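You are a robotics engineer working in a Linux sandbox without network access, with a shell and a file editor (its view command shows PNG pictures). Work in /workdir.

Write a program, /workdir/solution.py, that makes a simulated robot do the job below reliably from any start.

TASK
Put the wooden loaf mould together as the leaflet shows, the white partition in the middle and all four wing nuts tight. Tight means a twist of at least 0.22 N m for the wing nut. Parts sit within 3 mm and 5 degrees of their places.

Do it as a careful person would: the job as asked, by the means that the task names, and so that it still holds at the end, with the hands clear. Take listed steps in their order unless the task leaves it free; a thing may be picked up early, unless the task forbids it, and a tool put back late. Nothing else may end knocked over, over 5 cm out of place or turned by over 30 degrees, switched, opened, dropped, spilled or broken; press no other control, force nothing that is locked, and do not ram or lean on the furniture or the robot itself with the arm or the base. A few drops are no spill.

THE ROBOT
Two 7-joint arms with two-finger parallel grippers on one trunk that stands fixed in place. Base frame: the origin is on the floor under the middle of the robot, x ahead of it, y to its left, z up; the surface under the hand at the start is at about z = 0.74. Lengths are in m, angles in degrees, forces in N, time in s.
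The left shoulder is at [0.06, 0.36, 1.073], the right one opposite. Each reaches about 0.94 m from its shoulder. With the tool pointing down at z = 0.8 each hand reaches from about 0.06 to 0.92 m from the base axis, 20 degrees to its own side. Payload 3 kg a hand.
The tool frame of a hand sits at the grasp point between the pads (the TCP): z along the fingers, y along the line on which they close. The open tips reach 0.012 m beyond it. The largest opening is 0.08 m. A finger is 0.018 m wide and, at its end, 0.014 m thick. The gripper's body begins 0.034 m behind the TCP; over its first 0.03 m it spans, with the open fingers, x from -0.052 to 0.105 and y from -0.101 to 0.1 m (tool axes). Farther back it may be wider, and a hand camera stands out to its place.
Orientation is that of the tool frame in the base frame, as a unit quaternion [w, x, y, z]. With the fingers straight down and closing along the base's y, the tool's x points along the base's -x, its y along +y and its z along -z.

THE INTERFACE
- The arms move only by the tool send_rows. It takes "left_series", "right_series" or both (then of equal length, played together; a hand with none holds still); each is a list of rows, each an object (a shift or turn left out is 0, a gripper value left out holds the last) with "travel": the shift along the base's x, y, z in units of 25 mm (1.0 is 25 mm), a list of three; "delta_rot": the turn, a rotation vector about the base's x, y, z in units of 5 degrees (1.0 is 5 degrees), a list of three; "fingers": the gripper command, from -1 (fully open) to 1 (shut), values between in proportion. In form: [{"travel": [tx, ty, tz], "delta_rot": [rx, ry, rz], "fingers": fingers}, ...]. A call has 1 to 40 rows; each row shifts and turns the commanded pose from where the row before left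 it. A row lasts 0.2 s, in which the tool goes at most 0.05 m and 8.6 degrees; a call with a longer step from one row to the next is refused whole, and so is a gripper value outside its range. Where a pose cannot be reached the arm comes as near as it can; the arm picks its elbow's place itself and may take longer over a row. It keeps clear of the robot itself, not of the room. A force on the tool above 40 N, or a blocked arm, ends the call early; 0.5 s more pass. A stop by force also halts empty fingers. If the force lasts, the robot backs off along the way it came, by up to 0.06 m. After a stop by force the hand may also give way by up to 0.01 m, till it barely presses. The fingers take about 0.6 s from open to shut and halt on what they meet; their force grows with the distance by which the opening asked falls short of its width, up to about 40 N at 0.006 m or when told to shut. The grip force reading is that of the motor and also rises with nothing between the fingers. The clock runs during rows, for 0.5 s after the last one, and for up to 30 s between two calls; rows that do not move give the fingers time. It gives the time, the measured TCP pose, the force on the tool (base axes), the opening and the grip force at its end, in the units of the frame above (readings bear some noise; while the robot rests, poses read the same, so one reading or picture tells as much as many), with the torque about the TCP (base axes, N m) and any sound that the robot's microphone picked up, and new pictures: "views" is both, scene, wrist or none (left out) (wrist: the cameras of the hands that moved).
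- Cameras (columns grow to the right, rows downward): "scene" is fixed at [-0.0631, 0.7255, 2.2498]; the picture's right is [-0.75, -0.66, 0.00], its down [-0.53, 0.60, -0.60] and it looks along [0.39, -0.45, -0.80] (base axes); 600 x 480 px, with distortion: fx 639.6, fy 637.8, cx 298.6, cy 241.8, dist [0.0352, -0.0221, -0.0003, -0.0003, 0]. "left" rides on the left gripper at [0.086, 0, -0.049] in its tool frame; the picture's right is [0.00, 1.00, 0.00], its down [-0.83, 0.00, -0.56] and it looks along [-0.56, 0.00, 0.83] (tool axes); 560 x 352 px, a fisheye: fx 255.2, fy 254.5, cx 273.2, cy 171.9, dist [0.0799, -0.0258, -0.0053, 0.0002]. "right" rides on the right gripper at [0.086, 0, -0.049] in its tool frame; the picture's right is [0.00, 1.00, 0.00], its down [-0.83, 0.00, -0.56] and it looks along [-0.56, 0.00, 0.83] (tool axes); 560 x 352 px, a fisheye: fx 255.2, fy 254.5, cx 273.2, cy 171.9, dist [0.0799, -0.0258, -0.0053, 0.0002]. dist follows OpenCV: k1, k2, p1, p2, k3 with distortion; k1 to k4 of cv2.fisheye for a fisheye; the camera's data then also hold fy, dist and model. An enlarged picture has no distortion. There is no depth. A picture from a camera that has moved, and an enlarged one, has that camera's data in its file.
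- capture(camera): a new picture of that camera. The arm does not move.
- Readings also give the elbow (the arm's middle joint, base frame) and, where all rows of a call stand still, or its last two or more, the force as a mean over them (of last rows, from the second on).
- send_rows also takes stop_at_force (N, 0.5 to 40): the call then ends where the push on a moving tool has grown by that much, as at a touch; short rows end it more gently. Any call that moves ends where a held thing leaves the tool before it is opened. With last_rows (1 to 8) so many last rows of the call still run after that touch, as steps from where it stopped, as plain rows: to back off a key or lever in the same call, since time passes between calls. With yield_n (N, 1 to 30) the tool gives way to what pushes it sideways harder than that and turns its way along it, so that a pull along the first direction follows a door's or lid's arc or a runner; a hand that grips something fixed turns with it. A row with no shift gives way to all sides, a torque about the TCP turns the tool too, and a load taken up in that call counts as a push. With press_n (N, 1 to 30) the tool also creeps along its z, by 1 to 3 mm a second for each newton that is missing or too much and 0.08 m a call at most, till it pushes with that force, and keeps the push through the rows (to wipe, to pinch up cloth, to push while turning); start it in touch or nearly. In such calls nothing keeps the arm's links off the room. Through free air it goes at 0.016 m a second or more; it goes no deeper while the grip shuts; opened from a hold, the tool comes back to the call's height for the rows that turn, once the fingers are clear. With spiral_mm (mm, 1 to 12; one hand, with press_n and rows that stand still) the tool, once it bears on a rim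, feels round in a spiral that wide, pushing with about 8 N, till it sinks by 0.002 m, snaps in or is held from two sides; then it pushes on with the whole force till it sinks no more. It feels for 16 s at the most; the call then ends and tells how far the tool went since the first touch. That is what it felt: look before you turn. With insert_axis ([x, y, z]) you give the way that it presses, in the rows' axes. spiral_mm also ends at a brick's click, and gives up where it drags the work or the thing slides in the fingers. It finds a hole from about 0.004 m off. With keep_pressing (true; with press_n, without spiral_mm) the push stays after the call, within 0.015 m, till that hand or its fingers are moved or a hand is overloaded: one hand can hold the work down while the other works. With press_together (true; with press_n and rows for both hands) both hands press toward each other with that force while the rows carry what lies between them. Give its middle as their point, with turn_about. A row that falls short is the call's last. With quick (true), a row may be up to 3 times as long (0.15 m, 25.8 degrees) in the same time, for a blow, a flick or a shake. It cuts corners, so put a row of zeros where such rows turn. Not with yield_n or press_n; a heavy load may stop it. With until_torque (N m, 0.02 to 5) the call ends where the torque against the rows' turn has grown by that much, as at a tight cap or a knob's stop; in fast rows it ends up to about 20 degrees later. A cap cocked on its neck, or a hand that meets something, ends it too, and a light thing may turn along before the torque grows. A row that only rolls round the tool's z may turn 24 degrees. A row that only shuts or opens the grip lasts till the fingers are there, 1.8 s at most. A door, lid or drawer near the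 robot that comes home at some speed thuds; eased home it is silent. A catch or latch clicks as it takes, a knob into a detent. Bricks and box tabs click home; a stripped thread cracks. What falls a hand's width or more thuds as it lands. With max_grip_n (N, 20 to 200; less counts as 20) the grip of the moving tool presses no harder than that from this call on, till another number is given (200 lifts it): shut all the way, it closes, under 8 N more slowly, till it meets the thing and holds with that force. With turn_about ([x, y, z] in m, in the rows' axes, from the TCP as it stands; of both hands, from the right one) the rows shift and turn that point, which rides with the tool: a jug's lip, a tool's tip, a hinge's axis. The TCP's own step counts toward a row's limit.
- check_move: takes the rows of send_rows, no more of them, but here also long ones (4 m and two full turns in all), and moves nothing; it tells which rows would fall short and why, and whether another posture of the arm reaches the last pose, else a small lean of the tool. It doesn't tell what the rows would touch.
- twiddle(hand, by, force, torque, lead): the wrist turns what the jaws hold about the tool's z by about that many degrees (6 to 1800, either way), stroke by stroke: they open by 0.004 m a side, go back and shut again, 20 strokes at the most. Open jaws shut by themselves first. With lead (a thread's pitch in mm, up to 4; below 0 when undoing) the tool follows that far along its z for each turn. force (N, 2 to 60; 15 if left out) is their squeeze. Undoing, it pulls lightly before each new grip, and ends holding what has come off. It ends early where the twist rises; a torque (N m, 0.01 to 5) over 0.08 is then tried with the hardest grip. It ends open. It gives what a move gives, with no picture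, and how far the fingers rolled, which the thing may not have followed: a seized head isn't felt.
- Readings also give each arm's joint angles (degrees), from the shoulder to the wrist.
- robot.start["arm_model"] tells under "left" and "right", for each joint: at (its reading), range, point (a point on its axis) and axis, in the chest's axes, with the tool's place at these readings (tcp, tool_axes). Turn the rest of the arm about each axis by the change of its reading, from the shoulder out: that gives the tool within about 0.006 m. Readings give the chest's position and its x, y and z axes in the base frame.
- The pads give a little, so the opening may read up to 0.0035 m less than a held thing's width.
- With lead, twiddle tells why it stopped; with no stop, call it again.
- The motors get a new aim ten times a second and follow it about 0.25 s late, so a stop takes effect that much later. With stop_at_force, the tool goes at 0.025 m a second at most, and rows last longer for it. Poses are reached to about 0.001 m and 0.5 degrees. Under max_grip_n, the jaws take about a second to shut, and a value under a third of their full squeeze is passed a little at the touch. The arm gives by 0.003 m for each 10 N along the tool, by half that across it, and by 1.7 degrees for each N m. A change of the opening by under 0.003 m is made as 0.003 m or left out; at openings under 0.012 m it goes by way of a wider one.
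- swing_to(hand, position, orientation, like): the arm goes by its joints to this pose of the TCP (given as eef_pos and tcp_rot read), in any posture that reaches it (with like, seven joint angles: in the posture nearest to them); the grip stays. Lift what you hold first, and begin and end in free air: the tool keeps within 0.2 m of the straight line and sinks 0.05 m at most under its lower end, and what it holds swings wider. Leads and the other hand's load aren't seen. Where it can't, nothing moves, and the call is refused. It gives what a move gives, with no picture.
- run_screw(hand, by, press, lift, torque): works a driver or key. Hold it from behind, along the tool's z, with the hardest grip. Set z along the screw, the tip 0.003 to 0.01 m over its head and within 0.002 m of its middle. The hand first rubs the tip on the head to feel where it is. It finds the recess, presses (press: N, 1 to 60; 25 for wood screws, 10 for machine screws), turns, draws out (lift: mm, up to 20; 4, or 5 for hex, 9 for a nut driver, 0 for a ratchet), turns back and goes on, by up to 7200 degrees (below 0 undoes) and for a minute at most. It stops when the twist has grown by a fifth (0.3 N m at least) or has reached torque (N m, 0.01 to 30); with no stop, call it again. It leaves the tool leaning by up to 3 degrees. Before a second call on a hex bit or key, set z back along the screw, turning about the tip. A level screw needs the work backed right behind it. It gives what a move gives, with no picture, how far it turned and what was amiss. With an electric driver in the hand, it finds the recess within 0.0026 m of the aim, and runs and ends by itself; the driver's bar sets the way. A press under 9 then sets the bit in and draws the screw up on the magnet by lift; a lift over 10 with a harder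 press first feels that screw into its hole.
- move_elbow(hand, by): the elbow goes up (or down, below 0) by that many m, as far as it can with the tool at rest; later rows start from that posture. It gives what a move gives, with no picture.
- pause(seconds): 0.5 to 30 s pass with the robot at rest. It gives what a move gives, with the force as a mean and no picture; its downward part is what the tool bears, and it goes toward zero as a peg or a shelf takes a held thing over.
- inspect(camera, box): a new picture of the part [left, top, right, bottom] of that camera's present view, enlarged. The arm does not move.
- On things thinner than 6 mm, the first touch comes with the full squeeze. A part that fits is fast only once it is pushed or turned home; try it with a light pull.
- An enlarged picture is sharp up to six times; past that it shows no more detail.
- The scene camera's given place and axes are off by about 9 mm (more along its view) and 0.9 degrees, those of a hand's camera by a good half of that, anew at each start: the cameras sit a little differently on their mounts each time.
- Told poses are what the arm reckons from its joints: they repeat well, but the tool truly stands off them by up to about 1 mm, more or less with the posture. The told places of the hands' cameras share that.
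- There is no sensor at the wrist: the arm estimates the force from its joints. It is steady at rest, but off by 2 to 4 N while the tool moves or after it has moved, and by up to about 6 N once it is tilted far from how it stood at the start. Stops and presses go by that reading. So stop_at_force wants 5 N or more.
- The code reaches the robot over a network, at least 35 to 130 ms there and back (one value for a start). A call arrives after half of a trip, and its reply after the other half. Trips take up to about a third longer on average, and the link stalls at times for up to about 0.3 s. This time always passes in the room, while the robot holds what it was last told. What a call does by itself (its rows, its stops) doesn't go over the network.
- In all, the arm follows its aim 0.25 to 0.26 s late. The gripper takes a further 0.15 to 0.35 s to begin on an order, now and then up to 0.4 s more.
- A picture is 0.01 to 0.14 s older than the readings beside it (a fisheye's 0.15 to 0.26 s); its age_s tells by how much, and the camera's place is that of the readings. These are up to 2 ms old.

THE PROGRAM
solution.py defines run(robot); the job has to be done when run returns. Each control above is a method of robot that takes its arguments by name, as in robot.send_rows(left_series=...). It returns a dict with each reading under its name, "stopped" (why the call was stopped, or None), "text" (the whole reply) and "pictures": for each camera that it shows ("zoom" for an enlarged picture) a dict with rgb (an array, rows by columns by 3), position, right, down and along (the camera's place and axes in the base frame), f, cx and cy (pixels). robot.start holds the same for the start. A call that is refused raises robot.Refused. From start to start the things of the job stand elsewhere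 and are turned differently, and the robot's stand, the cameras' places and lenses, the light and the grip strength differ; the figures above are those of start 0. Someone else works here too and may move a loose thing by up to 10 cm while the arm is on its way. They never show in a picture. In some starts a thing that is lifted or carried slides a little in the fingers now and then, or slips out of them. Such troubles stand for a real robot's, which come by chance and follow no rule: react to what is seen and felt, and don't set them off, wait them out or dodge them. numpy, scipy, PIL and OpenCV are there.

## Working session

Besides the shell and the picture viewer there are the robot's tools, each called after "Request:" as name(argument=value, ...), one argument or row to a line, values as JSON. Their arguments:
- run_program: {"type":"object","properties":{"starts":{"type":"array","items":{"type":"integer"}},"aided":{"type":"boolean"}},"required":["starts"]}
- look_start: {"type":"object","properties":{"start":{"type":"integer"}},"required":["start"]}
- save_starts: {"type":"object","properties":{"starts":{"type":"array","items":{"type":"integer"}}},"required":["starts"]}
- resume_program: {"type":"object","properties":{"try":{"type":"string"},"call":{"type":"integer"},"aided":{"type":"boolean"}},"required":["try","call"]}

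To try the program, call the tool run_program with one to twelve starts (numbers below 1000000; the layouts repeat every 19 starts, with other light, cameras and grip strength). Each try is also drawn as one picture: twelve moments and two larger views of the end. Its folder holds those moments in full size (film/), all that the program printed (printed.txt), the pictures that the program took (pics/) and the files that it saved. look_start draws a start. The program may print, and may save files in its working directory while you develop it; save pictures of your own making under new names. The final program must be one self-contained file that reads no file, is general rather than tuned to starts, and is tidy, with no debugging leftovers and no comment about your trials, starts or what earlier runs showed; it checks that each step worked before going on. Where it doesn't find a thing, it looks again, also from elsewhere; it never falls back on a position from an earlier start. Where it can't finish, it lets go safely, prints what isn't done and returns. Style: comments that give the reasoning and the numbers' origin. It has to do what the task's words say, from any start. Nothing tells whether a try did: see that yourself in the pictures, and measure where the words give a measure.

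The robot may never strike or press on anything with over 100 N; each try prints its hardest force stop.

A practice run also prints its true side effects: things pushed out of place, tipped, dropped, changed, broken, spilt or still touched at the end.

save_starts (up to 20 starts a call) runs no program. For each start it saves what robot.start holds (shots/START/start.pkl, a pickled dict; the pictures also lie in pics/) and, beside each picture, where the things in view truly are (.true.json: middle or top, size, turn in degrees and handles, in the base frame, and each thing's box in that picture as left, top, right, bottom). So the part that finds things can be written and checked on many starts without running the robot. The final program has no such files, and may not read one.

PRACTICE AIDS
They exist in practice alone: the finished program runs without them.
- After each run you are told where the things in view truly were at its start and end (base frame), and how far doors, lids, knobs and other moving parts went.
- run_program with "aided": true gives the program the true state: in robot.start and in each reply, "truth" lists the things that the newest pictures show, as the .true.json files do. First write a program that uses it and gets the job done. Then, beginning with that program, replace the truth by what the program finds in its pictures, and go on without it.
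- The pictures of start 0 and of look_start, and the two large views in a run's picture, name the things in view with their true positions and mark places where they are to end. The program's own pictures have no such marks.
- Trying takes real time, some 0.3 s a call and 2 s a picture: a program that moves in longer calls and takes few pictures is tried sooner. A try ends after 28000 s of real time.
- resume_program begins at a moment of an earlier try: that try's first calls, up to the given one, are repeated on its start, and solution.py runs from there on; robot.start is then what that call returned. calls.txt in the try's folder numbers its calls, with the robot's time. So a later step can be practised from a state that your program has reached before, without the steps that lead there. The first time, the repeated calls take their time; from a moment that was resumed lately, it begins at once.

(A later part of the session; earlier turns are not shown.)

```bash
cd /workdir; cat src/30_arm.py src/13_parts.py
```

```text
NEAREST, FARTHEST = 0.35, 0.785  # how far from its shoulder a hand works with ease, fingers down


class Arm:
    """One arm with its gripper and camera."""
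    def __init__(self, bench, name):
        self.bench, self.robot, self.name = bench, bench.robot, name
        start = self.robot.start
        self.chain = Chain(start['arm_model'][name], np.array(start['chest position']))
        self.sign = 1 if name == 'left' else -1
        self.fix = np.zeros(6)  # the camera mount's error
        self.load, self.hold = None, None  # what it carries, and that thing's pose in the tool frame
        self.aim, self.parked = self.pose, False

    def read(self, what):
        return np.array(self.bench.state[f'{self.name}_{what}'], float)

    @property
    def pose(self):
        w, x, y, z = self.read('tcp_rot')
        return Pose(self.read('eef_pos'), Rot.from_quat([x, y, z, w]).as_matrix())

    @property
    def q(self):
        return np.radians(self.read('joint angles'))

    @property
    def opening(self):
        return float(self.read('opening'))

    def stretch(self, point):
        """How far out from the shoulder a point lies; with the fingers straight down 0.805 m is the limit."""
        return np.linalg.norm((point - self.chain.point[0])[:2])

    def outward(self, point):
        return unit((point - self.chain.point[0]) * [1, 1, 0])

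    def call(self, control, **arguments):
        """Work a control of the robot; gives why it was cut short, or None."""
        self.bench.state = getattr(self.robot, control)(**arguments)
        stopped = self.bench.state['stopped']
        if stopped:
            self.aim = self.pose
        if self.load and (self.opening < 0.003 or 'left the tool' in (stopped or '')):
            lost, self.load = self.load, None
            lost.pose = self.pose @ self.hold
            if not lost.seat:
                self.bench.things.remove(lost)
            raise Lost(f'the {lost.name} slipped out of the fingers')
        return stopped

    def send(self, rows, **options):
        for i in range(0, len(rows), 40):
            stopped = self.call('send_rows', **{self.name + '_series': rows[i:i + 40]}, **options)
            if stopped:
                return stopped
            for one in rows[i:i + 40]:
                self.aim = nudged(self.aim, np.r_[np.multiply(one['travel'], 0.025), np.radians(one['delta_rot']) * 5])
            # The tool lands up to 0.7 mm off the commanded pose, so a reading corrects our account only in part.
            way, swing = self.aim.gap(self.pose)
            self.aim = self.pose if way > 0.003 or swing > 1.5 else self.aim.toward(self.pose, 0.25)
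        return None

    def line(self, *goals, step=0.03, spin=8.0, still=1, **options):
        """Straight moves through these poses, at most step (m) and spin (degrees) a row."""
        rows, here = [], self.aim
        for goal in goals:
            way, swing = goal.p - here.p, rotvec(goal.R @ here.R.T)
            rolls = not way.any() and np.linalg.norm(np.cross(swing, here.R[:, 2])) < 1e-6
            n = max(np.linalg.norm(way) / step, np.linalg.norm(swing) / (23 if rolls else spin))
            n = int(max(1, np.ceil(n - 1e-6)))
            rows += [row(way / n, swing / n)] * n
            here = goal
        return self.send(rows + [row()] * still, **options)

    def shift(self, by, **options):
        return self.line(self.aim.moved(by), **options)

    def roll_rows(self, degrees, pace=23):
        """Rows that roll clockwise about the tool's own z, which may go 24 degrees a row."""
        n = int(max(1, np.ceil(abs(degrees) / pace)))
        return [row(spin=self.aim.R[:, 2] * degrees / n)] * n

    def fingers(self, opening, **options):
        return self.send([row(opening=opening)], **options)

    def swing(self, goal, q):
        x, y, z, w = Rot.from_matrix(goal.R).as_quat().tolist()
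        if self.call('swing_to', hand=self.name, position=goal.p.tolist(), orientation=[w, x, y, z],
                     like=np.degrees(q).tolist()):
            raise Trouble('the arm was stopped on its way')
        self.aim = goal

    def body(self, pose, opening=None, q=None):
        """The hand with its load at this pose, and the forearm too if the joints are given."""
        body = HAND + Boxes(*finger_corners(self.opening if opening is None else opening))
        body = (body + self.load.shape.body.at(self.hold) if self.load else body).at(pose)
        return body if q is None else body + self.chain.forearm(q)

    def posture(self, pose, room, start=None):
        """A posture at the start (0.07 m above, if not given) from which the hand can come to this pose; or None."""
        for q in self.chain.postures(start or pose.moved(0.07 * Z)):
            low = self.chain.ik(q, pose)
            if low is not None and self.chain.forearm(low).gap(room) > 0:
                return q
        return None

    def corners(self, end, q, room):
        """Poses above a way's end that can be reached from it in a line: (level, cost, pose, joints)."""
        need, found = min(0.018, self.body(end).gap(room) - 0.001), []
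        for height in (0, 0.87, 0.92, 0.97, 1.03, 1.1):
            for out in (0, 0.05, -0.06, -0.14):
                pose = end.moved(out * self.outward(end.p) + max(height - end.p[2], 0) * Z)
                joints = self.chain.ik(q, pose)
                if joints is not None and all(self.body(end.toward(pose, t)).gap(room) >= need
                                              for t in (0.2, 0.4, 0.6, 0.8, 1)):
                    astray = bool(self.load) and not self.bench.over_table(pose.p, 0.02)  # nothing is to fall to the floor
                    found.append((height, pose.p[2] + abs(out) * (1 + 5 * astray), pose, joints))
        return found

    def route(self, goal, q):
        """Poses that lead to the goal clear of everything: up, across and down, as low as may be; or None.

        Across, the tool goes as the joints would, so that none meets a stop. The last joint's share
        is rolled apart, before or after, or else the arm would spread it over its elbow.
        """
        room = self.bench.room(self)
        ups, downs = self.corners(self.aim, self.q, room), self.corners(goal, q, room)
        pairs = [(up[1] + down[1], up[2:], down[2:]) for up in ups for down in downs if up[0] == down[0]]
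        for _, (a, qa), (b, qb) in sorted(pairs, key=lambda pair: pair[0]):
            roll = np.degrees(qb[6] - qa[6]) * self.chain.clockwise
            n = int(max(1, a.gap(b)[0] / 0.035, np.abs(qb - qa)[:6].max() / 0.12)) + 1
            rolls = np.linspace(0, roll, int(abs(roll) / (14 if self.load else 22)) + 2)
            needs = [min(0.018, self.body(end).gap(room) - 0.001) for end in (a, b)]
            for early in (True, False):
                joints = [np.r_[q6, (qb if early else qa)[6]] for q6 in np.linspace(qa[:6], qb[:6], n + 1)[1:-1]]
                across = [self.chain.fk(q7)[0] for q7 in joints]
                first = [a.turned(a.R[:, 2], d) for d in rolls[1:]] if early else []
                last = [] if early else [b.turned(b.R[:, 2], d - roll) for d in rolls[:-1]]
                poses, joints = first + across + last, [None] * len(first) + joints + [None] * len(last)
                if all(self.body(pose, q=q7).gap(room) >= np.interp(t, [0, 0.2, 0.8, 1], [needs[0], 0.018, 0.018, needs[1]])
                       for pose, q7, t in zip(poses, joints, np.linspace(0, 1, len(poses) + 2)[1:])):
                    # It rests a row at each corner, which the arm would cut otherwise.
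                    return [a] * (1 + (a.p != self.aim.p).any()) + poses + [b] * (1 + (b.p != goal.p).any()) + [goal]
        return None

    def detour(self, goal, q):
        """Go round things by the joints: a tree of clear ways grows from either end toward random postures."""
        room, chain, dice = self.bench.room(self), self.chain, np.random.default_rng(0)

        def gap(joints):
            pose, points, _ = chain.fk(joints)
            ahead = pose.p[0] > 0.28 and pose.p[2] < 1.3 and points[3, 2] > 1  # of the trunk, with the elbow up
            return self.body(pose, q=joints).gap(room) if ahead else -1

        ends = [(end, gap(end) - 0.002) for end in (self.q, q)]

        def toward(a, b):
            """The farthest posture on the straight way that keeps 15 mm clear, or less near an end that has less."""
            for joints in np.linspace(a, b, int(np.abs(b - a).max() / 0.025) + 2)[1:]:
                if gap(joints) < min(0.015, *(least + 0.03 * np.abs(joints - end).max() for end, least in ends)):
                    return a
                a = joints
            return b

        trees, aim = [[[self.q]], [[q]]], q
        for _ in range(400):
            for tree in trees:
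                path = min(tree, key=lambda path: np.linalg.norm(path[-1] - aim))
                tree.append(path + [toward(path[-1], aim)])
            if all(tree[-1][-1] is aim for tree in trees):
                break
            aim = np.clip(q + dice.uniform() * (self.q - q) + dice.normal(size=7) * 0.4, chain.low, chain.high)
        else:
            raise Trouble('there is no clear way for the hand')
        a, *path = trees[0][-1] + trees[1][-1][::-1]
        log('   detour', len(trees[0]), len(path))
        while path:
            skip = max([0] + [i for i, b in enumerate(path) if toward(a, b) is b])
            for joints in np.linspace(a, path[skip], int(np.abs(path[skip] - a).max() / 0.7) + 2)[1:]:
                self.swing(goal if np.allclose(joints, q) else chain.fk(joints)[0], joints)
                log('      leg', self.pose.p, np.degrees(self.q - joints).round(), self.bench.state['t'])
            a, path = path[skip], path[skip + 1:]

    def travel(self, goal, q=None):
        """Go through free air to a pose well clear of things."""
        self.bench.make_way(self)
        if q is None:
            postures = self.chain.postures(goal)
            if not postures:
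                raise Trouble('a pose is out of reach')
            q = min(postures, key=lambda p: self.chain.strain(p) + 0.1 * abs(p[6] - self.q[6]))
        poses = self.route(goal, q)
        if poses and self.line(*poses, step=0.045, spin=8.5, still=2):
            raise Trouble('the hand was stopped on its way')
        sunk = self.chain.fk(q)[1][3, 2] - self.read('elbow')[2]
        log('   travel', 't', self.bench.state['t'], goal.p, 'top %.2f' % max(p.p[2] for p in poses or [goal]), 'off %.1f %.1f' % (self.pose.gap(goal)[0] * 1000, self.pose.gap(goal)[1]), 'elbow %.2f sunk %.2f q7 %.0f' % (np.linalg.norm(self.read('elbow') - self.chain.fk(q)[1][3]), sunk, np.degrees(self.q - q)[6]))
        way, swing = self.pose.gap(goal)
        # There may have been no simple way, or the arm has picked its way into a stop, or turned its shoulder right round.
        if way > 0.005 or swing > 2.5 or abs(self.q[0] - q[0]) > np.radians(100):
            self.detour(goal, q)
        elif sunk > 0.04:
            self.call('move_elbow', hand=self.name, by=float(sunk))
            log('   elbow %.2f q7 %.0f' % (np.linalg.norm(self.read('elbow') - self.chain.fk(q)[1][3]), np.degrees(self.q - q)[6]), self.bench.state['t'], self.pose.gap(goal))
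            self.aim = self.pose

    def view(self, pic):
        return View(pic, self.fix, self.pose.p, self.opening)

    def rest(self):
        """Let the arm come to rest and the pictures, up to 0.26 s old, catch up with it."""
        self.call('pause', seconds=0.5)

    def look(self):
        self.rest()
        return self.view(self.robot.capture(camera=self.name)['pictures'][self.name])

    def zoom(self, points):
        """An enlarged picture round these points; a box of 58 px is the sharp six times."""
        right, down, along = (self.pose.R @ MOUNT).T
        eye = self.view(dict(self.robot.start['pictures'][self.name], right=right, down=down, along=along))
        uv = eye.project(points)
        half = np.clip(np.ptp(uv, axis=0).max(), 58, eye.h - 2) / 2
        mid = np.clip((uv.min(0) + uv.max(0)) / 2, half, np.array([eye.w, eye.h]) - half)
        box = [int(v) for v in (*(mid - half), *(mid + half))]
        return self.view(self.robot.inspect(camera=self.name, box=box)['pictures']['zoom'])


def row(shift=(0, 0, 0), spin=(0, 0, 0), opening=None):
    """One row of send_rows from a shift (m), a turn (degrees) and an opening (m)."""
    made = {'travel': [float(v) / 0.025 for v in shift], 'delta_rot': [float(v) / 5 for v in spin]}
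    if opening is not None:
        made['fingers'] = float(np.clip(1 - opening / 0.04, -1, 1))
    return made


def camera_at(place, yaw, lean):
    """The tool pose that puts the hand camera at this place."""
    axes = hand_axes(yaw, lean)
    return Pose(np.array(place) - axes @ CAMERA, axes)


def cube(middle, half):
    return middle + half * np.array([[i, j, k] for i in (-1, 1) for j in (-1, 1) for k in (-1, 1)])


# The parts, as measured in enlarged pictures (m). Each frame lies in the middle of the part's foot.
TABLE, BOARD, BASE_TOP, STUD_TOP = 0.74, 0.746, 0.757, 0.832
HEIGHT, SIDE_HALF, WALL_HALF = 0.066, np.array([0.135, 0.012]), np.array([0.045, 0.005])
BASE_HALF, BOARD_HALF = np.array([0.145, 0.07]), np.array([0.155, 0.11])
SIDE_TOP = BASE_TOP + HEIGHT
STUD_X, STUD_Y, GROOVE_X = 0.118, 0.052, 0.096
STUDS = np.array([[x * STUD_X, y * STUD_Y, STUD_TOP - TABLE] for y in (-1, 1) for x in (-1, 1)])


def base_shape(board=True, foot=BASE_TOP):
    """The base's board and its studs, from the height foot on."""
    plank = [*-BASE_HALF, 0], [*BASE_HALF, BASE_TOP - TABLE]
    shape = Shape(0.008, plank, *[(top * [1, 1, 0] - 0.003 * (X + Y), top + 0.003 * (X + Y)) for top in STUDS])
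    if board:
        shape.box(*plank)
    for x, y, z in STUDS:
        length = STUD_TOP - foot - 0.002
        shape.cones.append((np.array([x, y, foot - TABLE + 0.001]), 0.003, length, 0.003, 4 + int(length / 0.012)))
        shape.ring([x, y, z], 0.0021, Z, n=8)
    return shape


def stud_shape():
    """What shows of a stud above a side; its frame lies in the stud's top."""
    shape = Shape(0.001)
    shape.cones.append((-0.0085 * Z, 0.003, 0.0072, 0.003, 8))
    shape.ring(0 * Z, 0.0021, Z, n=12)
    return shape


def side_shape():
    """A side; its grooves are in its +y face."""
    shape = Shape(0.008, [(*-SIDE_HALF, 0), (*SIDE_HALF, HEIGHT)])
    (x, y), top, half, floor = SIDE_HALF, HEIGHT, 0.0055, SIDE_HALF[1] - 0.006
    shape.edge([-x, -y, top], [x, -y, top], Z, -Y)
    shape.block([-x, -y, 0], [x, floor, top])
    ends = [-x] + [g + s * half for g in (-GROOVE_X, 0, GROOVE_X) for s in (-1, 1)] + [x]
    for a, b in zip(ends[::2], ends[1::2]):
        shape.edge([a, y, top], [b, y, top], Z, Y)
        shape.block([a, 0, 0], [b, y, top])
    for a, b in zip(ends[1::2], ends[2::2]):
        shape.edge([a, floor, top], [b, floor, top], Z, Y, 0.004)
        for at, face in ((a, X), (b, -X)):
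            shape.edge([at, floor, top], [at, y, top], Z, face, 0.003)
            shape.edge([at, y, 0.014], [at, y, top], Y, face, 0.016)
    for s in (-1, 1):
        shape.edge([s * x, -y, top], [s * x, y, top], Z, s * X, 0.004)
        shape.ring([s * STUD_X, 0, top - 0.0001], 0.0038, Z, n=12)
        for t in (-1, 1):
            shape.edge([s * x, t * y, 0], [s * x, t * y, top], s * X, t * Y)
    return shape


def wall_shape():
    """An end wall or the partition, with its length along x."""
    shape = Shape(0.005, [(*-WALL_HALF, 0), (*WALL_HALF, HEIGHT)])
    shape.box([*-WALL_HALF, 0], [*WALL_HALF, HEIGHT], [{'-z', s} for s in ('-x', '+x', '-y', '+y')])
    return shape


def board_shape(slots, pegs, plank=True):
    """A parts board: four cleats round each slot for a wall, and pegs for nuts; both given by their y."""
    top = BOARD - TABLE
    cleats = [np.sort([[x - 0.009, y + s * 0.0055, top], [x + 0.009, y + s * 0.0125, top + 0.012]], 0)
              for y in slots for x in (0.012, 0.068) for s in (-1, 1)]
    pins = [((-0.108, y - 0.003, top), (-0.102, y + 0.003, top + 0.009)) for y in pegs]
    shape = Shape(0.008 if plank else 0.005, [(*-BOARD_HALF, 0), (*BOARD_HALF, top)], *cleats, *pins)
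    for corners in cleats:
        shape.box(*corners, [{'-z', s} for s in ('-x', '+x', '-y', '+y')])
    for y in pegs:
        shape.cones.append((np.array([-0.105, y, top]), 0.0025, 0.008, 0.0025, 3))
    if plank:
        shape.box([*-BOARD_HALF, 0], [*BOARD_HALF, top], [{'-z', s} for s in ('-x', '+x', '-y', '+y')])
    return shape


WING = np.array([[6.9, 2.8], [10.9, 4.4], [17.2, 11.2], [17.6, 16.4], [14.5, 19.2], [9.7, 17.5], [5.8, 11.6]]) / 1000
BOSS = (0.0075, 0.0112, 0.006)  # radius at the foot, height, radius at the top
NUT_MIDDLE = 0.010 * Z


def nut_shape(wing=WING, boss=BOSS, half=0.0017):
    """A wing nut: z from its seat to its wings, x along them. The wings' outline is radius, height."""
    shape = Shape(0.0016, [(-0.007, -0.007, 0), (0.007, 0.007, 0.0112)], [(-0.0176, -0.0017, 0.009), (0.0176, 0.0017, 0.019)],
                  [(-0.012, -0.0017, 0.004), (0.012, 0.0017, 0.009)])
    r0, height, r1 = boss
    shape.ring(0 * Z, r0, -Z, rim=True, n=24)
    shape.ring(0 * Z, 0.0043, -Z, n=12)
    shape.ring(height * Z, r1, Z, rim=True, n=20)
    shape.ring(height * Z, 0.0033, Z, n=8)
    shape.cones.append((0 * Z, r0, height, r1, 7))
    round_ = [turn(Z, a) for a in range(0, 360, 30)]
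    shape.solid([Z, -Z] + [R @ [height, 0, r0 - r1] for R in round_],
                [height * Z, 0 * Z] + [R @ [0.97 * r0, 0, 0] for R in round_])
    for s in (-1, 1):
        corners = np.array([[s * r, 0, z] for r, z in wing])
        rims = unit(np.cross(np.diff(corners, axis=0), -s * Y))
        for face in (Y, -Y):
            for a, b, rim in zip(corners, np.roll(corners, -1, 0), [*rims, face]):
                shape.edge(a + half * face, b + half * face, face, rim)
        shape.solid([*rims, Y, -Y, -s * X], [*corners[:-1], half * Y, -half * Y, s * 0.005 * X])
    return shape


def all_round(shape):
    """A side or wall with the edges of its foot too, which show once it has fallen over."""
    whole, foot = Shape(1), shape.marks[shape.marks[:, 0, 2] > HEIGHT - 0.001]
    whole.add(shape, Pose())
    whole.marks = np.r_[whole.marks, foot * [1, 1, -1] + np.outer([HEIGHT, 0, 0, 0], Z)]
    return whole


BASE, STUD, SIDE, WALL, NUT = base_shape(), stud_shape(), side_shape(), wall_shape(), nut_shape()
WHOLE = {shape: all_round(shape) for shape in (SIDE, WALL)}
MIDDLE = HEIGHT / 2 * Z
LUMP = Shape(1, [(-0.017, -0.017, 0), (0.017, 0.017, 0.02)])  # a nut not yet looked at closely
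BOARDS = [board_shape([0.03], [0.065, -0.005]), board_shape([-0.005, -0.075], [0.005, -0.065])]
```

```bash
cd /workdir; cat src/60_nuts.py
```

```text
TIPS = np.array([[0.0174, 0, 0.0148], [-0.0174, 0, 0.0148]])  # where the pads meet a nut's wings
SPAN = 0.0346       # the opening that reads with a nut held so
NUT_OPENING = 0.045  # 5 mm to spare on either side of the wings
NUT_POINTS = NUT.marks[:, 0]
RIGHTS_ITSELF = 30  # a nut let go at less tilt falls onto its seat; by its shape it tips over from about 38


class Nut(Thing):
    """A wing nut; wound is how far it has been screwed on, in degrees."""
    def __init__(self, middle, support=1.0):
        super().__init__('nut', LUMP, Pose(middle - NUT_MIDDLE), support)
        self.wound, self.tight = 0.0, False


def tilts(hold):
    """A held nut's tilt for each lean that the hand can take just above the table."""
    return {lean: tilt(Pose(R=hand_axes(0, lean)) @ hold) for lean in range(-39, 64, 3)}


def has_room(pose, room, width=SPAN):
    """Whether the hand can be here, open or shut on a nut, and come here from above; it may touch the floor."""
    fingers = Boxes(*finger_corners(NUT_OPENING), *finger_corners(width))
    return (fingers.at(pose).gap(room) > -0.0002 and HAND.at(pose).gap(room) > 0.003
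            and all((HAND + fingers).at(pose.moved(up * Z)).gap(room) > 0.0005 for up in (0.003, 0.015, 0.04, 0.08)))


def landings(hold, width):
    """Hand poses that set a held nut on the floor at the origin, each with a cost; the best first.

    Where the fingers reach lower than the nut, it is let go from up to 4 mm above the floor.
    """
    floor, found = Boxes([(-1, -1, -1), (1, 1, 0)]), []
    for lean, left in tilts(hold).items():
        points = hold(NUT_POINTS) @ hand_axes(0, lean).T
        for drop in range(5):
            pose = Pose(-np.r_[points.mean(0)[:2], points[:, 2].min() - drop / 1000], hand_axes(0, lean))
            if has_room(pose, floor, width):
                miss = max(left - 12, 0) if left < RIGHTS_ITSELF else 25 + abs(left - 88)
                found.append((miss + 3 * drop + 0.02 * abs(lean), pose))
                break
    return sorted(found, key=lambda landing: landing[0])


def tip_grips(nut, room, leans):
    """Hand poses that take a nut by its wing tips, each with how far (mm) the lower tip lies within the pad."""
    tips, found = nut.pose(TIPS), []
    low, high = tips[np.argsort(tips[:, 2])]
    level, slope = unit((high - low) * [1, 1, 0]), 90 - angle(high - low, Z)
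    for yaw, lean in product((heading(level) - 90, heading(level) + 90), leans):
        # The hand may follow the wings' slope in part; friction holds up to 16 degrees of what remains.
        for inset, share in product((8, 6, 4.5, 3.5, 2.7, 2, 1.5, 1.1), (0, 0.5, 1) if slope > 6 else (0,)):
            R = turn(np.cross(level, Z), share * slope) @ hand_axes(yaw, lean)
            # The lower tip goes to the pad's lowest corner, and the nut midway between the pads.
            spot = np.array([-np.sign(lean) * (9 - inset) / 1000, (low - tips.mean(0)) @ R[:, 1], (12.4 - inset) / 1000])
            if slope * (1 - share) < 16 and has_room(Pose(low - R @ spot, R), room):
                found.append((Pose(low - R @ spot, R), inset))
                break
    return found


def rough_grips(nut, room):
    """Hand poses that get some hold of a nut however it lies, each with a cost and the width held."""
    points, middle, found = nut.pose(NUT_POINTS), nut.pose(0.007 * Z), []
    for yaw, lean in product(range(0, 360, 15), (0, -18, 18, -33, 33, 48)):
        for inset in (6, 4, 2, 0, -2):
            R = hand_axes(yaw, lean)
            pose = Pose(middle - R @ [-np.sign(lean) * 0.004, 0, (12.4 - inset) / 1000], R)
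            local = pose.inv()(points)
            local = local[(np.abs(local[:, 0]) < 0.008) & (local[:, 2] < 0.0114)]
            if len(local) > 20:
                a, b = (local[s * local[:, 1] > (s * local[:, 1]).max() - 0.0005].mean(0) for s in (-1, 1))
                pose = pose.moved(R[:, 1] * (a[1] + b[1]) / 2)
                if 0.009 < b[1] - a[1] < 0.03 and angle(b - a, Y) < 30 and has_room(pose, room, b[1] - a[1]):
                    found.append((pose, angle(b - a, Y) - 2 * inset, b[1] - a[1]))
                    break
    return found


class Nutwork(Righting):
    """Finding the nuts and standing them on their seats."""
    def __init__(self, robot):
        super().__init__(robot)
        self.looks, self.duds = NutLooks(), []

    def find_parts(self, views):
        """Also take the places that look most like the nuts still missing."""
        super().find_parts(views)
        tall = bulk(thing for thing in self.things if thing.name != 'board')
        cleats = [board.pose(middle) for board in self.named('board')
                  for middle, half in zip(board.shape.body.middle, board.shape.body.half) if 0.005 < half[0] < 0.01]
        found = []
        for place, score in EdgeMap(views, 0.752, *AREA, screens(self.things), 0.002).tangles(40):
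            if (score > 0.06 and Boxes([place - 0.002, place + [0.002, 0.002, 0.2]]).gap(tall) > 0.004
                    and min(arm.stretch(place) for arm in self.arms) < 0.83):
                doubts = sum(np.linalg.norm(place - other) < 0.012 for other in cleats + self.duds)
                found.append((score / 2 ** doubts, place))
        found.sort(key=lambda spot: -spot[0])
        log('spots', [(p[:2].round(3).tolist(), round(float(s), 2)) for s, p in found[:7]])
        self.things += [Nut(place, score) for score, place in found[:4 - len(self.named('nut'))]]

    def roll_room(self, arm, pose, q):
        """How far (degrees) the hand, fingers down, can roll back and on within its last joint's stops and clear of things."""
        room, chain, ends = self.room(arm), arm.chain, []
        for step in (-5, 5):
            roll = 0
            while (chain.low[6] < q[6] + chain.clockwise * np.radians(roll + step) < chain.high[6]
                   and HAND.at(pose.turned(-Z, roll + step)).gap(room) > 0.005):
                roll += step
            ends.append(roll)
        return ends

    def stand_over(self, arm, place, above, sweep, yaws=(0, 90, 180, 270)):
        """Bring the hand, fingers down, above a place where it can roll through the sweep; False if it can't."""
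        options = []
        for pose in (Pose(place, hand_axes(yaw)) for yaw in yaws):
            for q in arm.chain.postures(pose.moved(above * Z)):
                if np.ptp(self.roll_room(arm, pose, q)) >= sweep:
                    options.append((arm.chain.strain(q) + 0.1 * abs(q[6] - arm.q[6]), pose.moved(above * Z), q))
        if options:
            arm.travel(*min(options, key=lambda option: option[0])[1:])
        return bool(options)

    def look_round(self, arm, place, guesses=()):
        """The pose of a nut near this place below the hand, from pictures of three sides; None if there is none."""
        back, on = self.roll_room(arm, arm.aim, arm.q)
        first, way = (max(back, -240), 1) if -back < on else (min(on, 240), -1)
        views = []
        arm.fingers(0.08)
        for roll in (first, *[way * min(on - back, 240) / 2] * 2):
            arm.send(arm.roll_rows(roll) + [row()])
            arm.rest()
            views.append(arm.zoom(cube(place, 0.028)))
        dump('study%d' % self.state['t'], [(pk(v), arm.fix) for v in views] + [place])
        pose, support = fit_nut([*self.looks.search(views, place), *guesses], views, (0.004, 0.004, 0.004, 15, 15, 15),
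                                screens(self.seated(*WOOD)))
        log('   support', support, (pose(NUT_MIDDLE) - place) * 1000, 'tilt %.0f' % tilt(pose))
        keep('study', views[0], NUT, pose)
        return pose if support > 0.35 else None

    def study(self, arm, nut):
        """Find how a loose nut lies."""
        place = nut.pose(NUT_MIDDLE)
        far = arm.stretch(place)
        for height, back in ((0.855, 0), (0.87, 0.025), (0.9, 0.05), (0.92, 0.08)):
            stand = place + (np.clip(far - back, NEAREST, FARTHEST) - far) * arm.outward(place)
            if self.stand_over(arm, np.r_[stand[:2], height], 0, 240):
                break
        else:
            raise Trouble('there is no room to look at a nut')
        pose = self.look_round(arm, place)
        if not pose:
            self.duds.append(place)
            raise Lost('a nut is not where it seemed to be')
        nut.shape, nut.pose, nut.support = NUT, self.settled(pose), 1.0
        log('study', arm.name, pose(NUT_MIDDLE), 'tilt %.0f roll %.0f settled %.1f' % (tilt(pose), 90 - angle(pose.R[:, 0], Z), (nut.pose.p - pose.p)[2] * 1000))

    def settled(self, pose):
        """A nut's pose, raised or lowered onto the table or a board: the pictures tell its height to 4 mm only."""
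        points = pose(NUT_POINTS)
        floor = np.full(len(points), TABLE)
        for board in self.named('board'):
            floor[(np.abs(board.pose.inv()(points)[:, :2]) < BOARD_HALF - 0.0025).all(1)] = BOARD
        drop = (points[:, 2] - floor).min()
        return pose.moved(-drop * Z) if abs(drop) < 0.005 else pose

    def come_down(self, arm, pose, q):
        """Lower the hand to a pose, or onto the floor just about there; False if it is held up before."""
        arm.travel(pose.moved(0.07 * Z), q)
        if not arm.load:
            arm.fingers(NUT_OPENING)
        arm.line(pose.moved(0.025 * Z), step=0.02, still=0)
        if not arm.line(pose.moved(0.008 * Z), step=0.005, stop_at_force=12):
            # The arm lands up to a millimetre off; what it reads here is made good on the last bit.
            arm.aim = arm.aim.toward(arm.pose, 0.4)
            arm.line(pose.moved(-0.001 * Z), step=0.002, stop_at_force=8)
        log('   down err', (arm.pose.p - pose.p) * 1000, arm.read('contact_force'), self.state['stopped'] and self.state['stopped'][:20])
        return arm.pose.p[2] < pose.p[2] + 0.003

    def pinch(self, arm, nut, grip, q, width=SPAN):
        """Lift a nut at this grip; False if the fingers didn't shut on the width expected."""
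        if self.come_down(arm, grip, q):
            arm.fingers(0, max_grip_n=200)
            st(arm, 'pinched')
        if abs(arm.opening - width) > (0.002 if width == SPAN else 0.4 * width):
            self.let_go(arm)
            return False
        hold = arm.pose.inv() @ nut.pose
        arm.load, arm.hold = nut, hold.moved(-Y * hold(TIPS)[:, 1].mean()) if width == SPAN else hold
        arm.shift(0.014 * Z, step=0.005, still=0)
        arm.shift(0.03 * Z, step=0.015)
        return True

    def check_nut_hold(self, arm, view):
        """Measure how a nut sits in the fingers: it may have swivelled about its tips, or slid. False if unclear."""
        near = product((0, -12, 12), [0], (0, -0.002, 0.002))
        far = product((0, -12, 12, -25, 25, -40, 40), np.arange(-2, 3) * 0.003, np.arange(-3, 4) * 0.002)
        pivot = TIPS.mean(0)
        for starts in (near, far):
            guesses = [arm.pose @ Pose(arm.hold(pivot) + [x, 0, z], turn(Y, swivel) @ arm.hold.R) @ Pose(-pivot)
                       for swivel, x, z in starts]
            pose, support = fit_nut(guesses, [view], (0.002, 0.001, 0.002, 6, 8, 6), axes=arm.pose.R)
            if support > 0.6:
                break
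        hold = arm.pose.inv() @ pose
        log('   nut hold', hold(TIPS).mean(0) * 1000, (hold(TIPS).mean(0) - arm.hold(TIPS).mean(0)) * 1000, rotvec(hold.R @ arm.hold.R.T).round(1), 'tilt %.0f' % tilt(pose), support, 'op', arm.opening, starts is far)
        dump('hold%d' % self.state['t'], (pk(view), arm.fix, arm.hold.p, arm.hold.R, self.base.pose.p, self.base.pose.R))
        keep('nuthold', view, NUT, pose)
        if support > 0.45:
            arm.hold = hold
        return support > 0.45

    def resting_place(self, arm, taker):
        """A hand pose and posture that set the held nut down for the taker.

        It is to stand upright if the hand can lean so far, or else lie on its side, with room for the
        leaning grip that rights it next.
        """
        room, stances = self.room(arm), landings(arm.hold, arm.opening)
        options = [(cost + 15 * np.linalg.norm(spot - arm.pose.p) + 40 * max(taker.stretch(spot) - 0.65, 0), stance, spot)
                   for spot in self.free_spots(arm, taker) for cost, stance in stances[:5] + stances[5::4]]
        for _, stance, spot in sorted(options, key=lambda option: option[0]):
            found = []
            for yaw in range(0, 360, 30):
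                pose = flat(*spot, yaw) @ stance
                nut = pose @ arm.hold
                then = Pose(spot + 0.02 * Z, hand_axes(heading(-nut.R[:, 2]), -24) if tilt(nut) >= RIGHTS_ITSELF else hand_axes(yaw))
                if HAND.at(then).gap(room) > 0.008 and has_room(pose, room.widened(0.003), arm.opening):
                    q, next_q = arm.posture(pose, room), taker.posture(then, room)
                    if q is not None and next_q is not None and max(arm.chain.strain(q), taker.chain.strain(next_q)) < 2.6:
                        found.append((arm.chain.strain(q) + taker.chain.strain(next_q) + 0.15 * abs(q[6] - arm.q[6]), pose, q))
            if found:
                return min(found, key=lambda f: f[0])[1:]
        raise Trouble('there is no place to set a nut down')

    def set_down(self, arm, taker):
        nut, (pose, q) = arm.load, self.resting_place(arm, taker)
        log('   set down', pose.p, 'tilt %.0f lean %.0f' % (tilt(pose @ arm.hold), angle(pose.R[:, 2], -Z)), np.degrees(q).round())
        self.come_down(arm, pose, q)
        nut.pose = arm.pose @ arm.hold
        self.let_go(arm, 0.052)

    def turning_grip(self, arm, nut):
        """The grip, with its posture and width, after which a nut can be set down the nearest to upright."""
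        room = self.room(arm, nut).widened(0.0015)

        def tips():
            for pose, inset in tip_grips(nut, room, (0, -4, 4, -12, -20, -26, -31, -35, 15, 30, 40, 46, 51)):
                left = min(tilts(pose.inv() @ nut.pose).values()) + 3  # the farthest leans aren't to be had everywhere
                yield pose, (max(left - 15, 0) if left < RIGHTS_ITSELF else 30 + left / 5) + 25 / inset, SPAN

        for grips in (tips, lambda: rough_grips(nut, room)):
            for pose, cost, width in sorted(grips(), key=lambda grip: grip[1]):
                q = arm.posture(pose, room)
                if q is not None and arm.chain.strain(q) < 2.8:
                    log('   pick lean %.0f cost %.0f' % (angle(pose.R[:, 2], -Z) * np.sign(pose.R[2, 0]), cost), grips is tips, np.degrees(q).round())
                    return pose, q, width
        raise Trouble('no grip was found for a nut')

    def turn_over(self, arm, nut, taker):
        """Take a nut up and set it down again, as near upright as may be and in the taker's reach."""
        if self.pinch(arm, nut, *self.turning_grip(arm, nut)):
            if abs(arm.opening - SPAN) < 0.002:
                arm.rest()
                self.check_nut_hold(arm, arm.zoom(cube((arm.pose @ arm.hold)(NUT_MIDDLE), 0.022)))
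            self.set_down(arm, taker)
```

```bash
cd /workdir; cat src/70_screw.py tmp/devlog.py
```

```text
TIGHT = 0.3      # N m that the twist has to read; 0.22 is asked, and the mean of the readings is good to 0.05
FREE_RUN = 1500  # degrees that a nut surely runs free: it starts 5.5 mm above its seat, and the pitch is 1 mm
FORK_HEIGHT = SIDE_TOP + 0.017  # the TCP's, with the fingertips 4.5 mm above the side


class Job(Nutwork):
    """Screwing the nuts on, and the job as a whole."""
    def touch(self, arm):
        """Lower the held nut till it bears, and leave it pressing with about 3 N; gives the hand's height.

        The force reading may jump in free air, so a touch counts only once it repeats.
        """
        height = 0
        for _ in range(4):
            stopped = arm.shift(-0.015 * Z, step=0.0015, stop_at_force=8, still=0)
            st(arm, 'touch', stopped and stopped[:20])
            was, height = height, arm.pose.p[2]
            if abs(was - height) < 0.001:
                break
        arm.shift(-0.001 * Z)
        st(arm, 'pressed')
        return arm.pose.p[2]

    def find_stud(self, view, guess, others):
        """The place of a stud's top at the guess's height, or None."""
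        fits = [fit(STUD, Pose(guess + [x, y, 0]), [view], (0.0015, 0.0008, 0.0004),
                    (0.002, 0.002, 0.0001, 0.01, 0.01, 0.01), others)
                for x, y in product(np.arange(-5, 6) * 0.0011, repeat=2)]
        pose, support, count = max(fits, key=lambda f: f[1] * min(f[2], 20))
        log('   stud', (pose.p - guess) * 1000, support, count, sorted([round(f[1], 2) for f in fits if np.linalg.norm(f[0].p - pose.p) > 0.001])[-2:])
        keep('stud', view, STUD, pose)
        return pose.p if support > 0.3 else None

    def onto_stud(self, arm, seat):
        """Set the held nut onto its stud; False if it has to be gripped anew.

        It is first stood on the side, behind the stud. That levels it, tells the hand's height with the nut
        on the wood, and shows nut and stud on one plane, where a single picture gives the way between them.
        """
        for _ in range(3):
            endward = unit(seat.p * X)
            beside = seat.moved(-0.026 * endward)
            yaws = heading(self.base.pose.R @ -endward) + np.array([0, 25, -25, 45, -45])
            if not self.stand_over(arm, (self.base.pose @ beside).p + arm.hold.p[2] * Z, 0.035, 215, yaws):
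                raise Trouble('the hand has no room to turn at a stud')
            self.refit_mould([arm.look()], arm)
            arm.line(Pose((self.base.pose @ beside).p - arm.aim.R @ arm.hold.p + 0.008 * Z, arm.aim.R), step=0.012)
            on_wood = self.touch(arm)
            arm.rest()
            view = arm.zoom(cube((self.base.pose @ seat.toward(beside, 0.6)).p + 0.008 * Z, 0.024))
            clear = self.check_nut_hold(arm, view)
            nut, hand = arm.pose @ arm.hold, arm.pose
            top = self.find_stud(view, np.r_[(self.base.pose @ seat).p[:2], nut.p[2] + STUD_TOP - SIDE_TOP], [(NUT, nut)])
            arm.shift(0.015 * Z, step=0.008, still=0)
            # Off the hand's axis or aslant, the nut would bind as the hand rolls.
            if not clear or tilt(nut) > 5 or np.linalg.norm(arm.hold.p[:2]) > 0.0025:
                break
            if top is not None:
                over = hand.moved((top - nut.p) * [1, 1, 0] + 0.013 * Z)
                arm.line(over, step=0.012)
                arm.aim = arm.aim.toward(arm.pose, 0.4)
                arm.line(over)
                log('   over err', (arm.pose.p - over.p) * 1000)
                # The stud stands 9 mm above the wood, and its end goes 3.5 mm into a nut that is centred.
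                arm.load.seat = seat  # should it slip now, the stud is the first place to look for it
                height = self.touch(arm) - on_wood
                log('   height %.1f' % (height * 1000))
                if 0.002 < height < 0.0073:
                    return True
                arm.shift(0.012 * Z, step=0.006, still=0)
                arm.load.seat = None
        arm.shift(0.03 * Z)
        return False

    def screw_on(self, arm, nut, seat):
        """Take an upright nut by its tips, set it onto a stud and give it its first half turn, if the wrist has room."""
        room = self.room(arm, nut).widened(0.0015)
        nut.pose = self.settled(flat(*nut.pose(TIPS).mean(0)[:2], nut.pose.p[2], heading(nut.pose.R[:, 0])))
        grips = [(pose, arm.posture(pose, room)) for pose, inset in tip_grips(nut, room, [0]) if inset > 4]
        grips = [(pose, q) for pose, q in grips if q is not None]
        if not grips:
            return self.turn_over(arm, nut, arm)
        if not self.pinch(arm, nut, *min(grips, key=lambda g: arm.chain.strain(g[1]) + 0.1 * abs(g[1][6] - arm.q[6]))):
            return
        if not self.onto_stud(arm, seat):
            return self.set_down(arm, arm)
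        held = arm.pose @ arm.hold
        self.place_mould(self.base.pose.moved((held.p - (self.base.pose @ seat).p) * [1, 1, 0]))
        arm.load, nut.wound = None, min(self.roll_room(arm, arm.aim, arm.q)[1], 180)
        arm.send(arm.roll_rows(nut.wound, 12) + [row()], until_torque=0.5)
        st(arm, 'rolled on %d' % nut.wound, self.state['stopped'])
        self.let_go(arm, NUT_OPENING, 0.025 * Z)

    def twist(self, arm):
        """The torque against the hand's clockwise turn: a mean, since a reading under load is 0.08 N m off."""
        readings = []
        for _ in range(2):
            arm.rest()
            readings.append(arm.read('ft_torque')[2])
        log('      twist', np.array(readings), 'q7 %.0f' % np.degrees(arm.q[6]), arm.read('contact_force'), arm.opening)
        return np.mean(readings)

    def pull_tight(self, arm, most):
        """Turn on in small steps, by at most so many degrees, and open; True if the nut has taken the twist."""
        loaded = 0
        for step in range(int(min(most, 60) / 5)):
            arm.send(arm.roll_rows(5))
            loaded = self.twist(arm)
            if loaded > TIGHT + 0.13 or (step > 4 and loaded < 0.1):  # the reading's zero is up to 0.1 N m off
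                break
        arm.fingers(NUT_OPENING)
        return loaded - self.twist(arm) > TIGHT

    def straddle(self, arm, nut):
        """See that a nut sits on its stud, and bring the fingers down round it; gives the heading of its wings."""
        yaws = heading(-arm.aim.R[:, 0]) + np.arange(0, 360, 90)
        if not self.stand_over(arm, np.r_[nut.pose.p[:2], FORK_HEIGHT], 0.035, 215, yaws):
            raise Trouble('the hand has no room to turn at a stud')
        place = nut.pose.p + max(0.0055 - nut.wound / 360000, 0) * Z
        pose = self.look_round(arm, place + NUT_MIDDLE, [flat(*place, yaw) for yaw in range(0, 180, 20)])
        if not pose or tilt(pose) > 15:
            nut.seat = None
            raise Lost('a nut is not on its stud')
        self.place_mould(self.base.pose.moved((pose(0.008 * Z) - nut.pose.p) * [1, 1, 0]))
        arm.fingers(NUT_OPENING + 0.005)
        over = Pose([*nut.pose.p[:2], arm.aim.p[2]], arm.aim.R)
        if arm.line(over, over.moved((FORK_HEIGHT - over.p[2]) * Z), step=0.005, stop_at_force=10):
            raise Lost('the fingers met something on the way to a stud')
        return heading(pose.R[:, 0])

    def wind(self, arm, nut, wings):
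        """Wind a nut down and tight, by half turns; this ends early if the fingers don't get its boss.

        The fingers shut on the boss, with the wings standing out between them. So the pads' edges drive the
        wings, where a grip on their tips would slip at 0.1 N m.
        """
        for _ in range(18):  # it takes about thirteen
            back, on = self.roll_room(arm, arm.aim, arm.q)
            last = on - np.clip(on - back - 200, 0, 25)  # some room is kept for the last pull
            start = last - 200 + (heading(arm.aim.R[:, 0]) - wings - last + 200) % 180
            arm.send(arm.roll_rows(start) + [row((FORK_HEIGHT - arm.aim.p[2]) * Z), row(opening=0)])
            st(arm, 'grip %d..%d' % (start, last))
            if not 0.0095 < arm.opening < 0.0155:  # the boss tapers from 15 to 12 mm, and the pads give a little
                return
            wings = heading(arm.aim.R[:, 0])
            rows = arm.roll_rows(last - start, 18 if nut.wound + last - start < FREE_RUN else 6)
            stopped = arm.send([row(-0.0005 * Z)] + rows, until_torque=0.3)  # down by half a turn's pitch
            st(arm, 'stroke %d' % nut.wound, stopped and stopped[:60])
            if stopped:
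                nut.tight = self.pull_tight(arm, self.roll_room(arm, arm.aim, arm.q)[1])
            else:
                arm.fingers(NUT_OPENING)
            nut.wound += (wings - heading(arm.aim.R[:, 0]) + 60) % 360 - 60
            if nut.tight:
                return
            wings = heading(arm.aim.R[:, 0]) + (10 if stopped else 0)  # under load the wings lag

    def tighten(self, arm, nut):
        for _ in range(3):
            self.wind(arm, nut, self.straddle(arm, nut))
            self.let_go(arm, NUT_OPENING, 0.035 * Z)
            if nut.tight:
                log('TIGHT', nut.wound / 360, self.state['t'])
                keep('done', arm.zoom(cube(nut.pose(NUT_MIDDLE), 0.025)), NUT, Pose())
                return
        raise Trouble('a nut does not draw tight')

    def handiest(self, point):
        """The arm that works most easily at a point."""
        return min(self.arms, key=lambda arm: effort(arm, point))

    def put_nut(self):
        """Pair the loose nuts with the free studs and the arms, and put on the easiest of them."""
        nuts, seats = self.loose('nut'), self.free_seats('nut')
        if not nuts:
            raise Lost('a nut was not found')

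        def way(nut, seat):
            place, stud = nut.pose.p, (self.base.pose @ seat).p
            handed = effort(self.handiest(place), place) + 1
            return min(((effort(arm, stud) + min(effort(arm, place), handed) + np.linalg.norm(place - stud), arm)
                        for arm in self.arms), key=lambda option: option[0])

        order = min(permutations(seats), key=lambda order: sum(way(*pair)[0] for pair in zip(nuts, order)))
        nut, seat = min(zip(nuts, order), key=lambda pair: (pair[0].support < 0.14, way(*pair)[0]))  # doubtful ones last
        taker = way(nut, seat)[1]
        log('NUT', nut.pose.p, seat.p, taker.name, self.state['t'])
        for _ in range(8):
            arm = taker if effort(taker, nut.pose.p) < 1 else self.handiest(nut.pose.p)
            self.study(arm, nut)
            if arm is taker and tilt(nut.pose) < 10:
                self.screw_on(arm, nut, seat)
            else:
                self.turn_over(arm, nut, taker)
            if nut.seat:
                return self.tighten(taker, nut)
        raise Trouble('a nut does not go onto its stud')

    def free_hands(self):
        """After a step has failed: put down what a hand holds, and lift the hand clear."""
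        for arm in self.arms:
            if arm.load:
                arm.load.seat = None
                arm.shift(max(0.86 - (arm.pose @ arm.hold).p[2], 0) * Z, step=0.015)
                try:
                    self.set_down(arm, arm) if arm.load.name == 'nut' else self.put_aside(arm, arm)
                except (Trouble, self.robot.Refused):
                    if arm.load:  # with no way to a free spot, it is stood on whatever lies beneath it
                        arm.shift((TABLE - arm.aim.p[2]) * Z, step=0.005, stop_at_force=8)
                        arm.load.pose = arm.pose @ arm.hold
            if arm.load or arm.pose.p[2] < 0.9:
                arm.load = None
                room, ways = self.room(arm), [0.06 * Z, -0.06 * arm.aim.R[:, 2]]
                self.let_go(arm, away=max(ways, key=lambda way: arm.body(arm.aim.moved(way)).gap(room)))

    def missing(self):
        """What is still to do, and how many of each."""
        left = {'wooden parts not in place': 6 - len(self.seated(*WOOD)),
                'nuts not tight': 4 - sum(nut.tight for nut in self.seated('nut'))}
        return {what: count for what, count in left.items() if count}

    def carry_on(self):
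        """Look the table over, and do the wooden parts in the leaflet's order or, if they are all in place, the nuts."""
        self.survey()
        if self.loose(*WOOD):
            for part in sorted(self.loose(*WOOD), key=lambda part: -part.pose(MIDDLE)[2]):  # one may lie on another
                while part.fallen:
                    self.stand_up(part)
            if len(self.named(*WOOD)) < 6:
                raise Lost('a wooden part was not seen')
            for name in ('side', 'end wall', 'partition'):
                while self.loose(name):
                    self.put_next(name)
                    if name == 'side':
                        self.draw_near()
            checkpoint(self, 'walls')
            return
        checkpoint(self, 'nuts%d' % self.surveys)
        for nut in self.seated('nut'):
            if not nut.tight:
                self.tighten(self.handiest(nut.pose.p), nut)
        while self.free_seats('nut'):
            self.put_nut()


def effort(arm, point):
    """How hard it is for an arm to work at a point, fingers down; above 1 is out of its easy reach."""
    far = arm.stretch(point)
    return abs(far - 0.55) + 100 * max(far - FARTHEST + 0.01, NEAREST - 0.02 - far, 0)


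def run(robot):
    job, stalls, least = Job(robot), 0, 99
    while job.missing() and stalls < 8:  # a fallen part may take several rounds that put nothing in place
        try:
            job.free_hands()
            job.carry_on()
        except (Trouble, robot.Refused) as trouble:
            log(why())
            log(guard(job))
            print(f'{trouble}; looking again')
        left = sum(job.missing().values())
        stalls, least = 0 if left < least else stalls + 1, min(left, least)
    try:
        job.free_hands()
        for arm in job.arms:
            job.park(arm)
    except (Trouble, robot.Refused) as trouble:
        print(trouble)
    left = ', '.join(f'{count} {what}' for what, count in job.missing().items())
    print('not done: ' + left if left else 'the mould is put together')


import pickle, time, traceback
_LOG=open('log.txt','w'); _T0=time.time(); _K=[0]
def log(*a):
    _LOG.write(' '.join((np.array2string(np.round(x,4),separator=',',suppress_small=True) if isinstance(x,np.ndarray) else ('%.4g'%x if isinstance(x,float) else str(x))) for x in a)+'\n'); _LOG.flush()
def dump(name,obj): pickle.dump(obj,open(name+'.pkl','wb'))
def pk(v): return (v.pic,v.tool.p,v.opening)
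def st(a,tag,s=None): log('  ',tag,'t=%.1f'%a.bench.state['t'],a.pose.p,'F',a.read('contact_force').round(1),'T',a.read('ft_torque').round(2),'op %.4f'%a.opening,'q7 %.0f'%np.degrees(a.q[6]),s or '')
def keep(tag,v,shape,pose):
    k=2 if v.model=='fisheye' else 1
    img=cv2.resize(v.rgb,None,fx=k,fy=k,interpolation=cv2.INTER_CUBIC)
    P=pose(shape.seen_from(pose.inv()(v.p))[0]); P=P[in_the_open(v,P)] if len(P) else P
    for u in v.project(P): cv2.circle(img,(int(((u[0]+.5)*k-.5)*16),int(((u[1]+.5)*k-.5)*16)),20,(0,255,0),-1,cv2.LINE_AA,4)
    _K[0]+=1; cv2.imwrite('k%03d_%s.jpg'%(_K[0],tag),img[...,::-1]); log('   [k%03d]'%_K[0])
KINDS=[BASE,SIDE,WALL]+BOARDS+[NUT,LUMP]
def checkpoint(j,name):
    def seat(t): return None if not t.seat else (0 if t.name=='base' else 1+[s is t.seat for s in SEATS[t.name]].index(True))
    d=dict(t=j.state['t'],things=[(t.name,KINDS.index(t.shape) if t.shape in KINDS else (t.shape.body.middle,t.shape.body.half),t.pose.p,t.pose.R,seat(t),(t.support,t.wound,t.tight) if t.name=='nut' else None) for t in j.things],
           arms=[(a.fix,a.parked) for a in j.arms],start={k:v for k,v in j.robot.start.items()},points=j.points,surveys=j.surveys,drawn=j.drawn,handled=j.handled and (j.handled.name,j.handled.pose.p,j.handled.pose.R,j.came_from))
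    dump(name,d); log('CHECKPOINT',name,'t',j.state['t'])

_TROUBLES=[0]; MAX_TROUBLES=14; MAX_T=4500
class Guard(BaseException): pass
def guard(job):
    _TROUBLES[0]+=1
    if _TROUBLES[0]>=MAX_TROUBLES or job.state['t']>MAX_T: raise Guard('dev guard')
    return 'TROUBLE %d t %.0f'%(_TROUBLES[0],job.state['t'])
def why():
    tb=traceback.extract_tb(sys.exc_info()[2])
    return 'EXC '+' > '.join(f.name for f in tb[1:])+': '+str(sys.exc_info()[1])[:200]
import sys
_run=run
def run(robot):
    global print
    print=lambda *a: log('PRINT',*a)
    try: _run(robot)
    except Guard as g: log('GUARD',g)
    except Exception: log(traceback.format_exc()); sys.stdout.write('CRASH\n')
```

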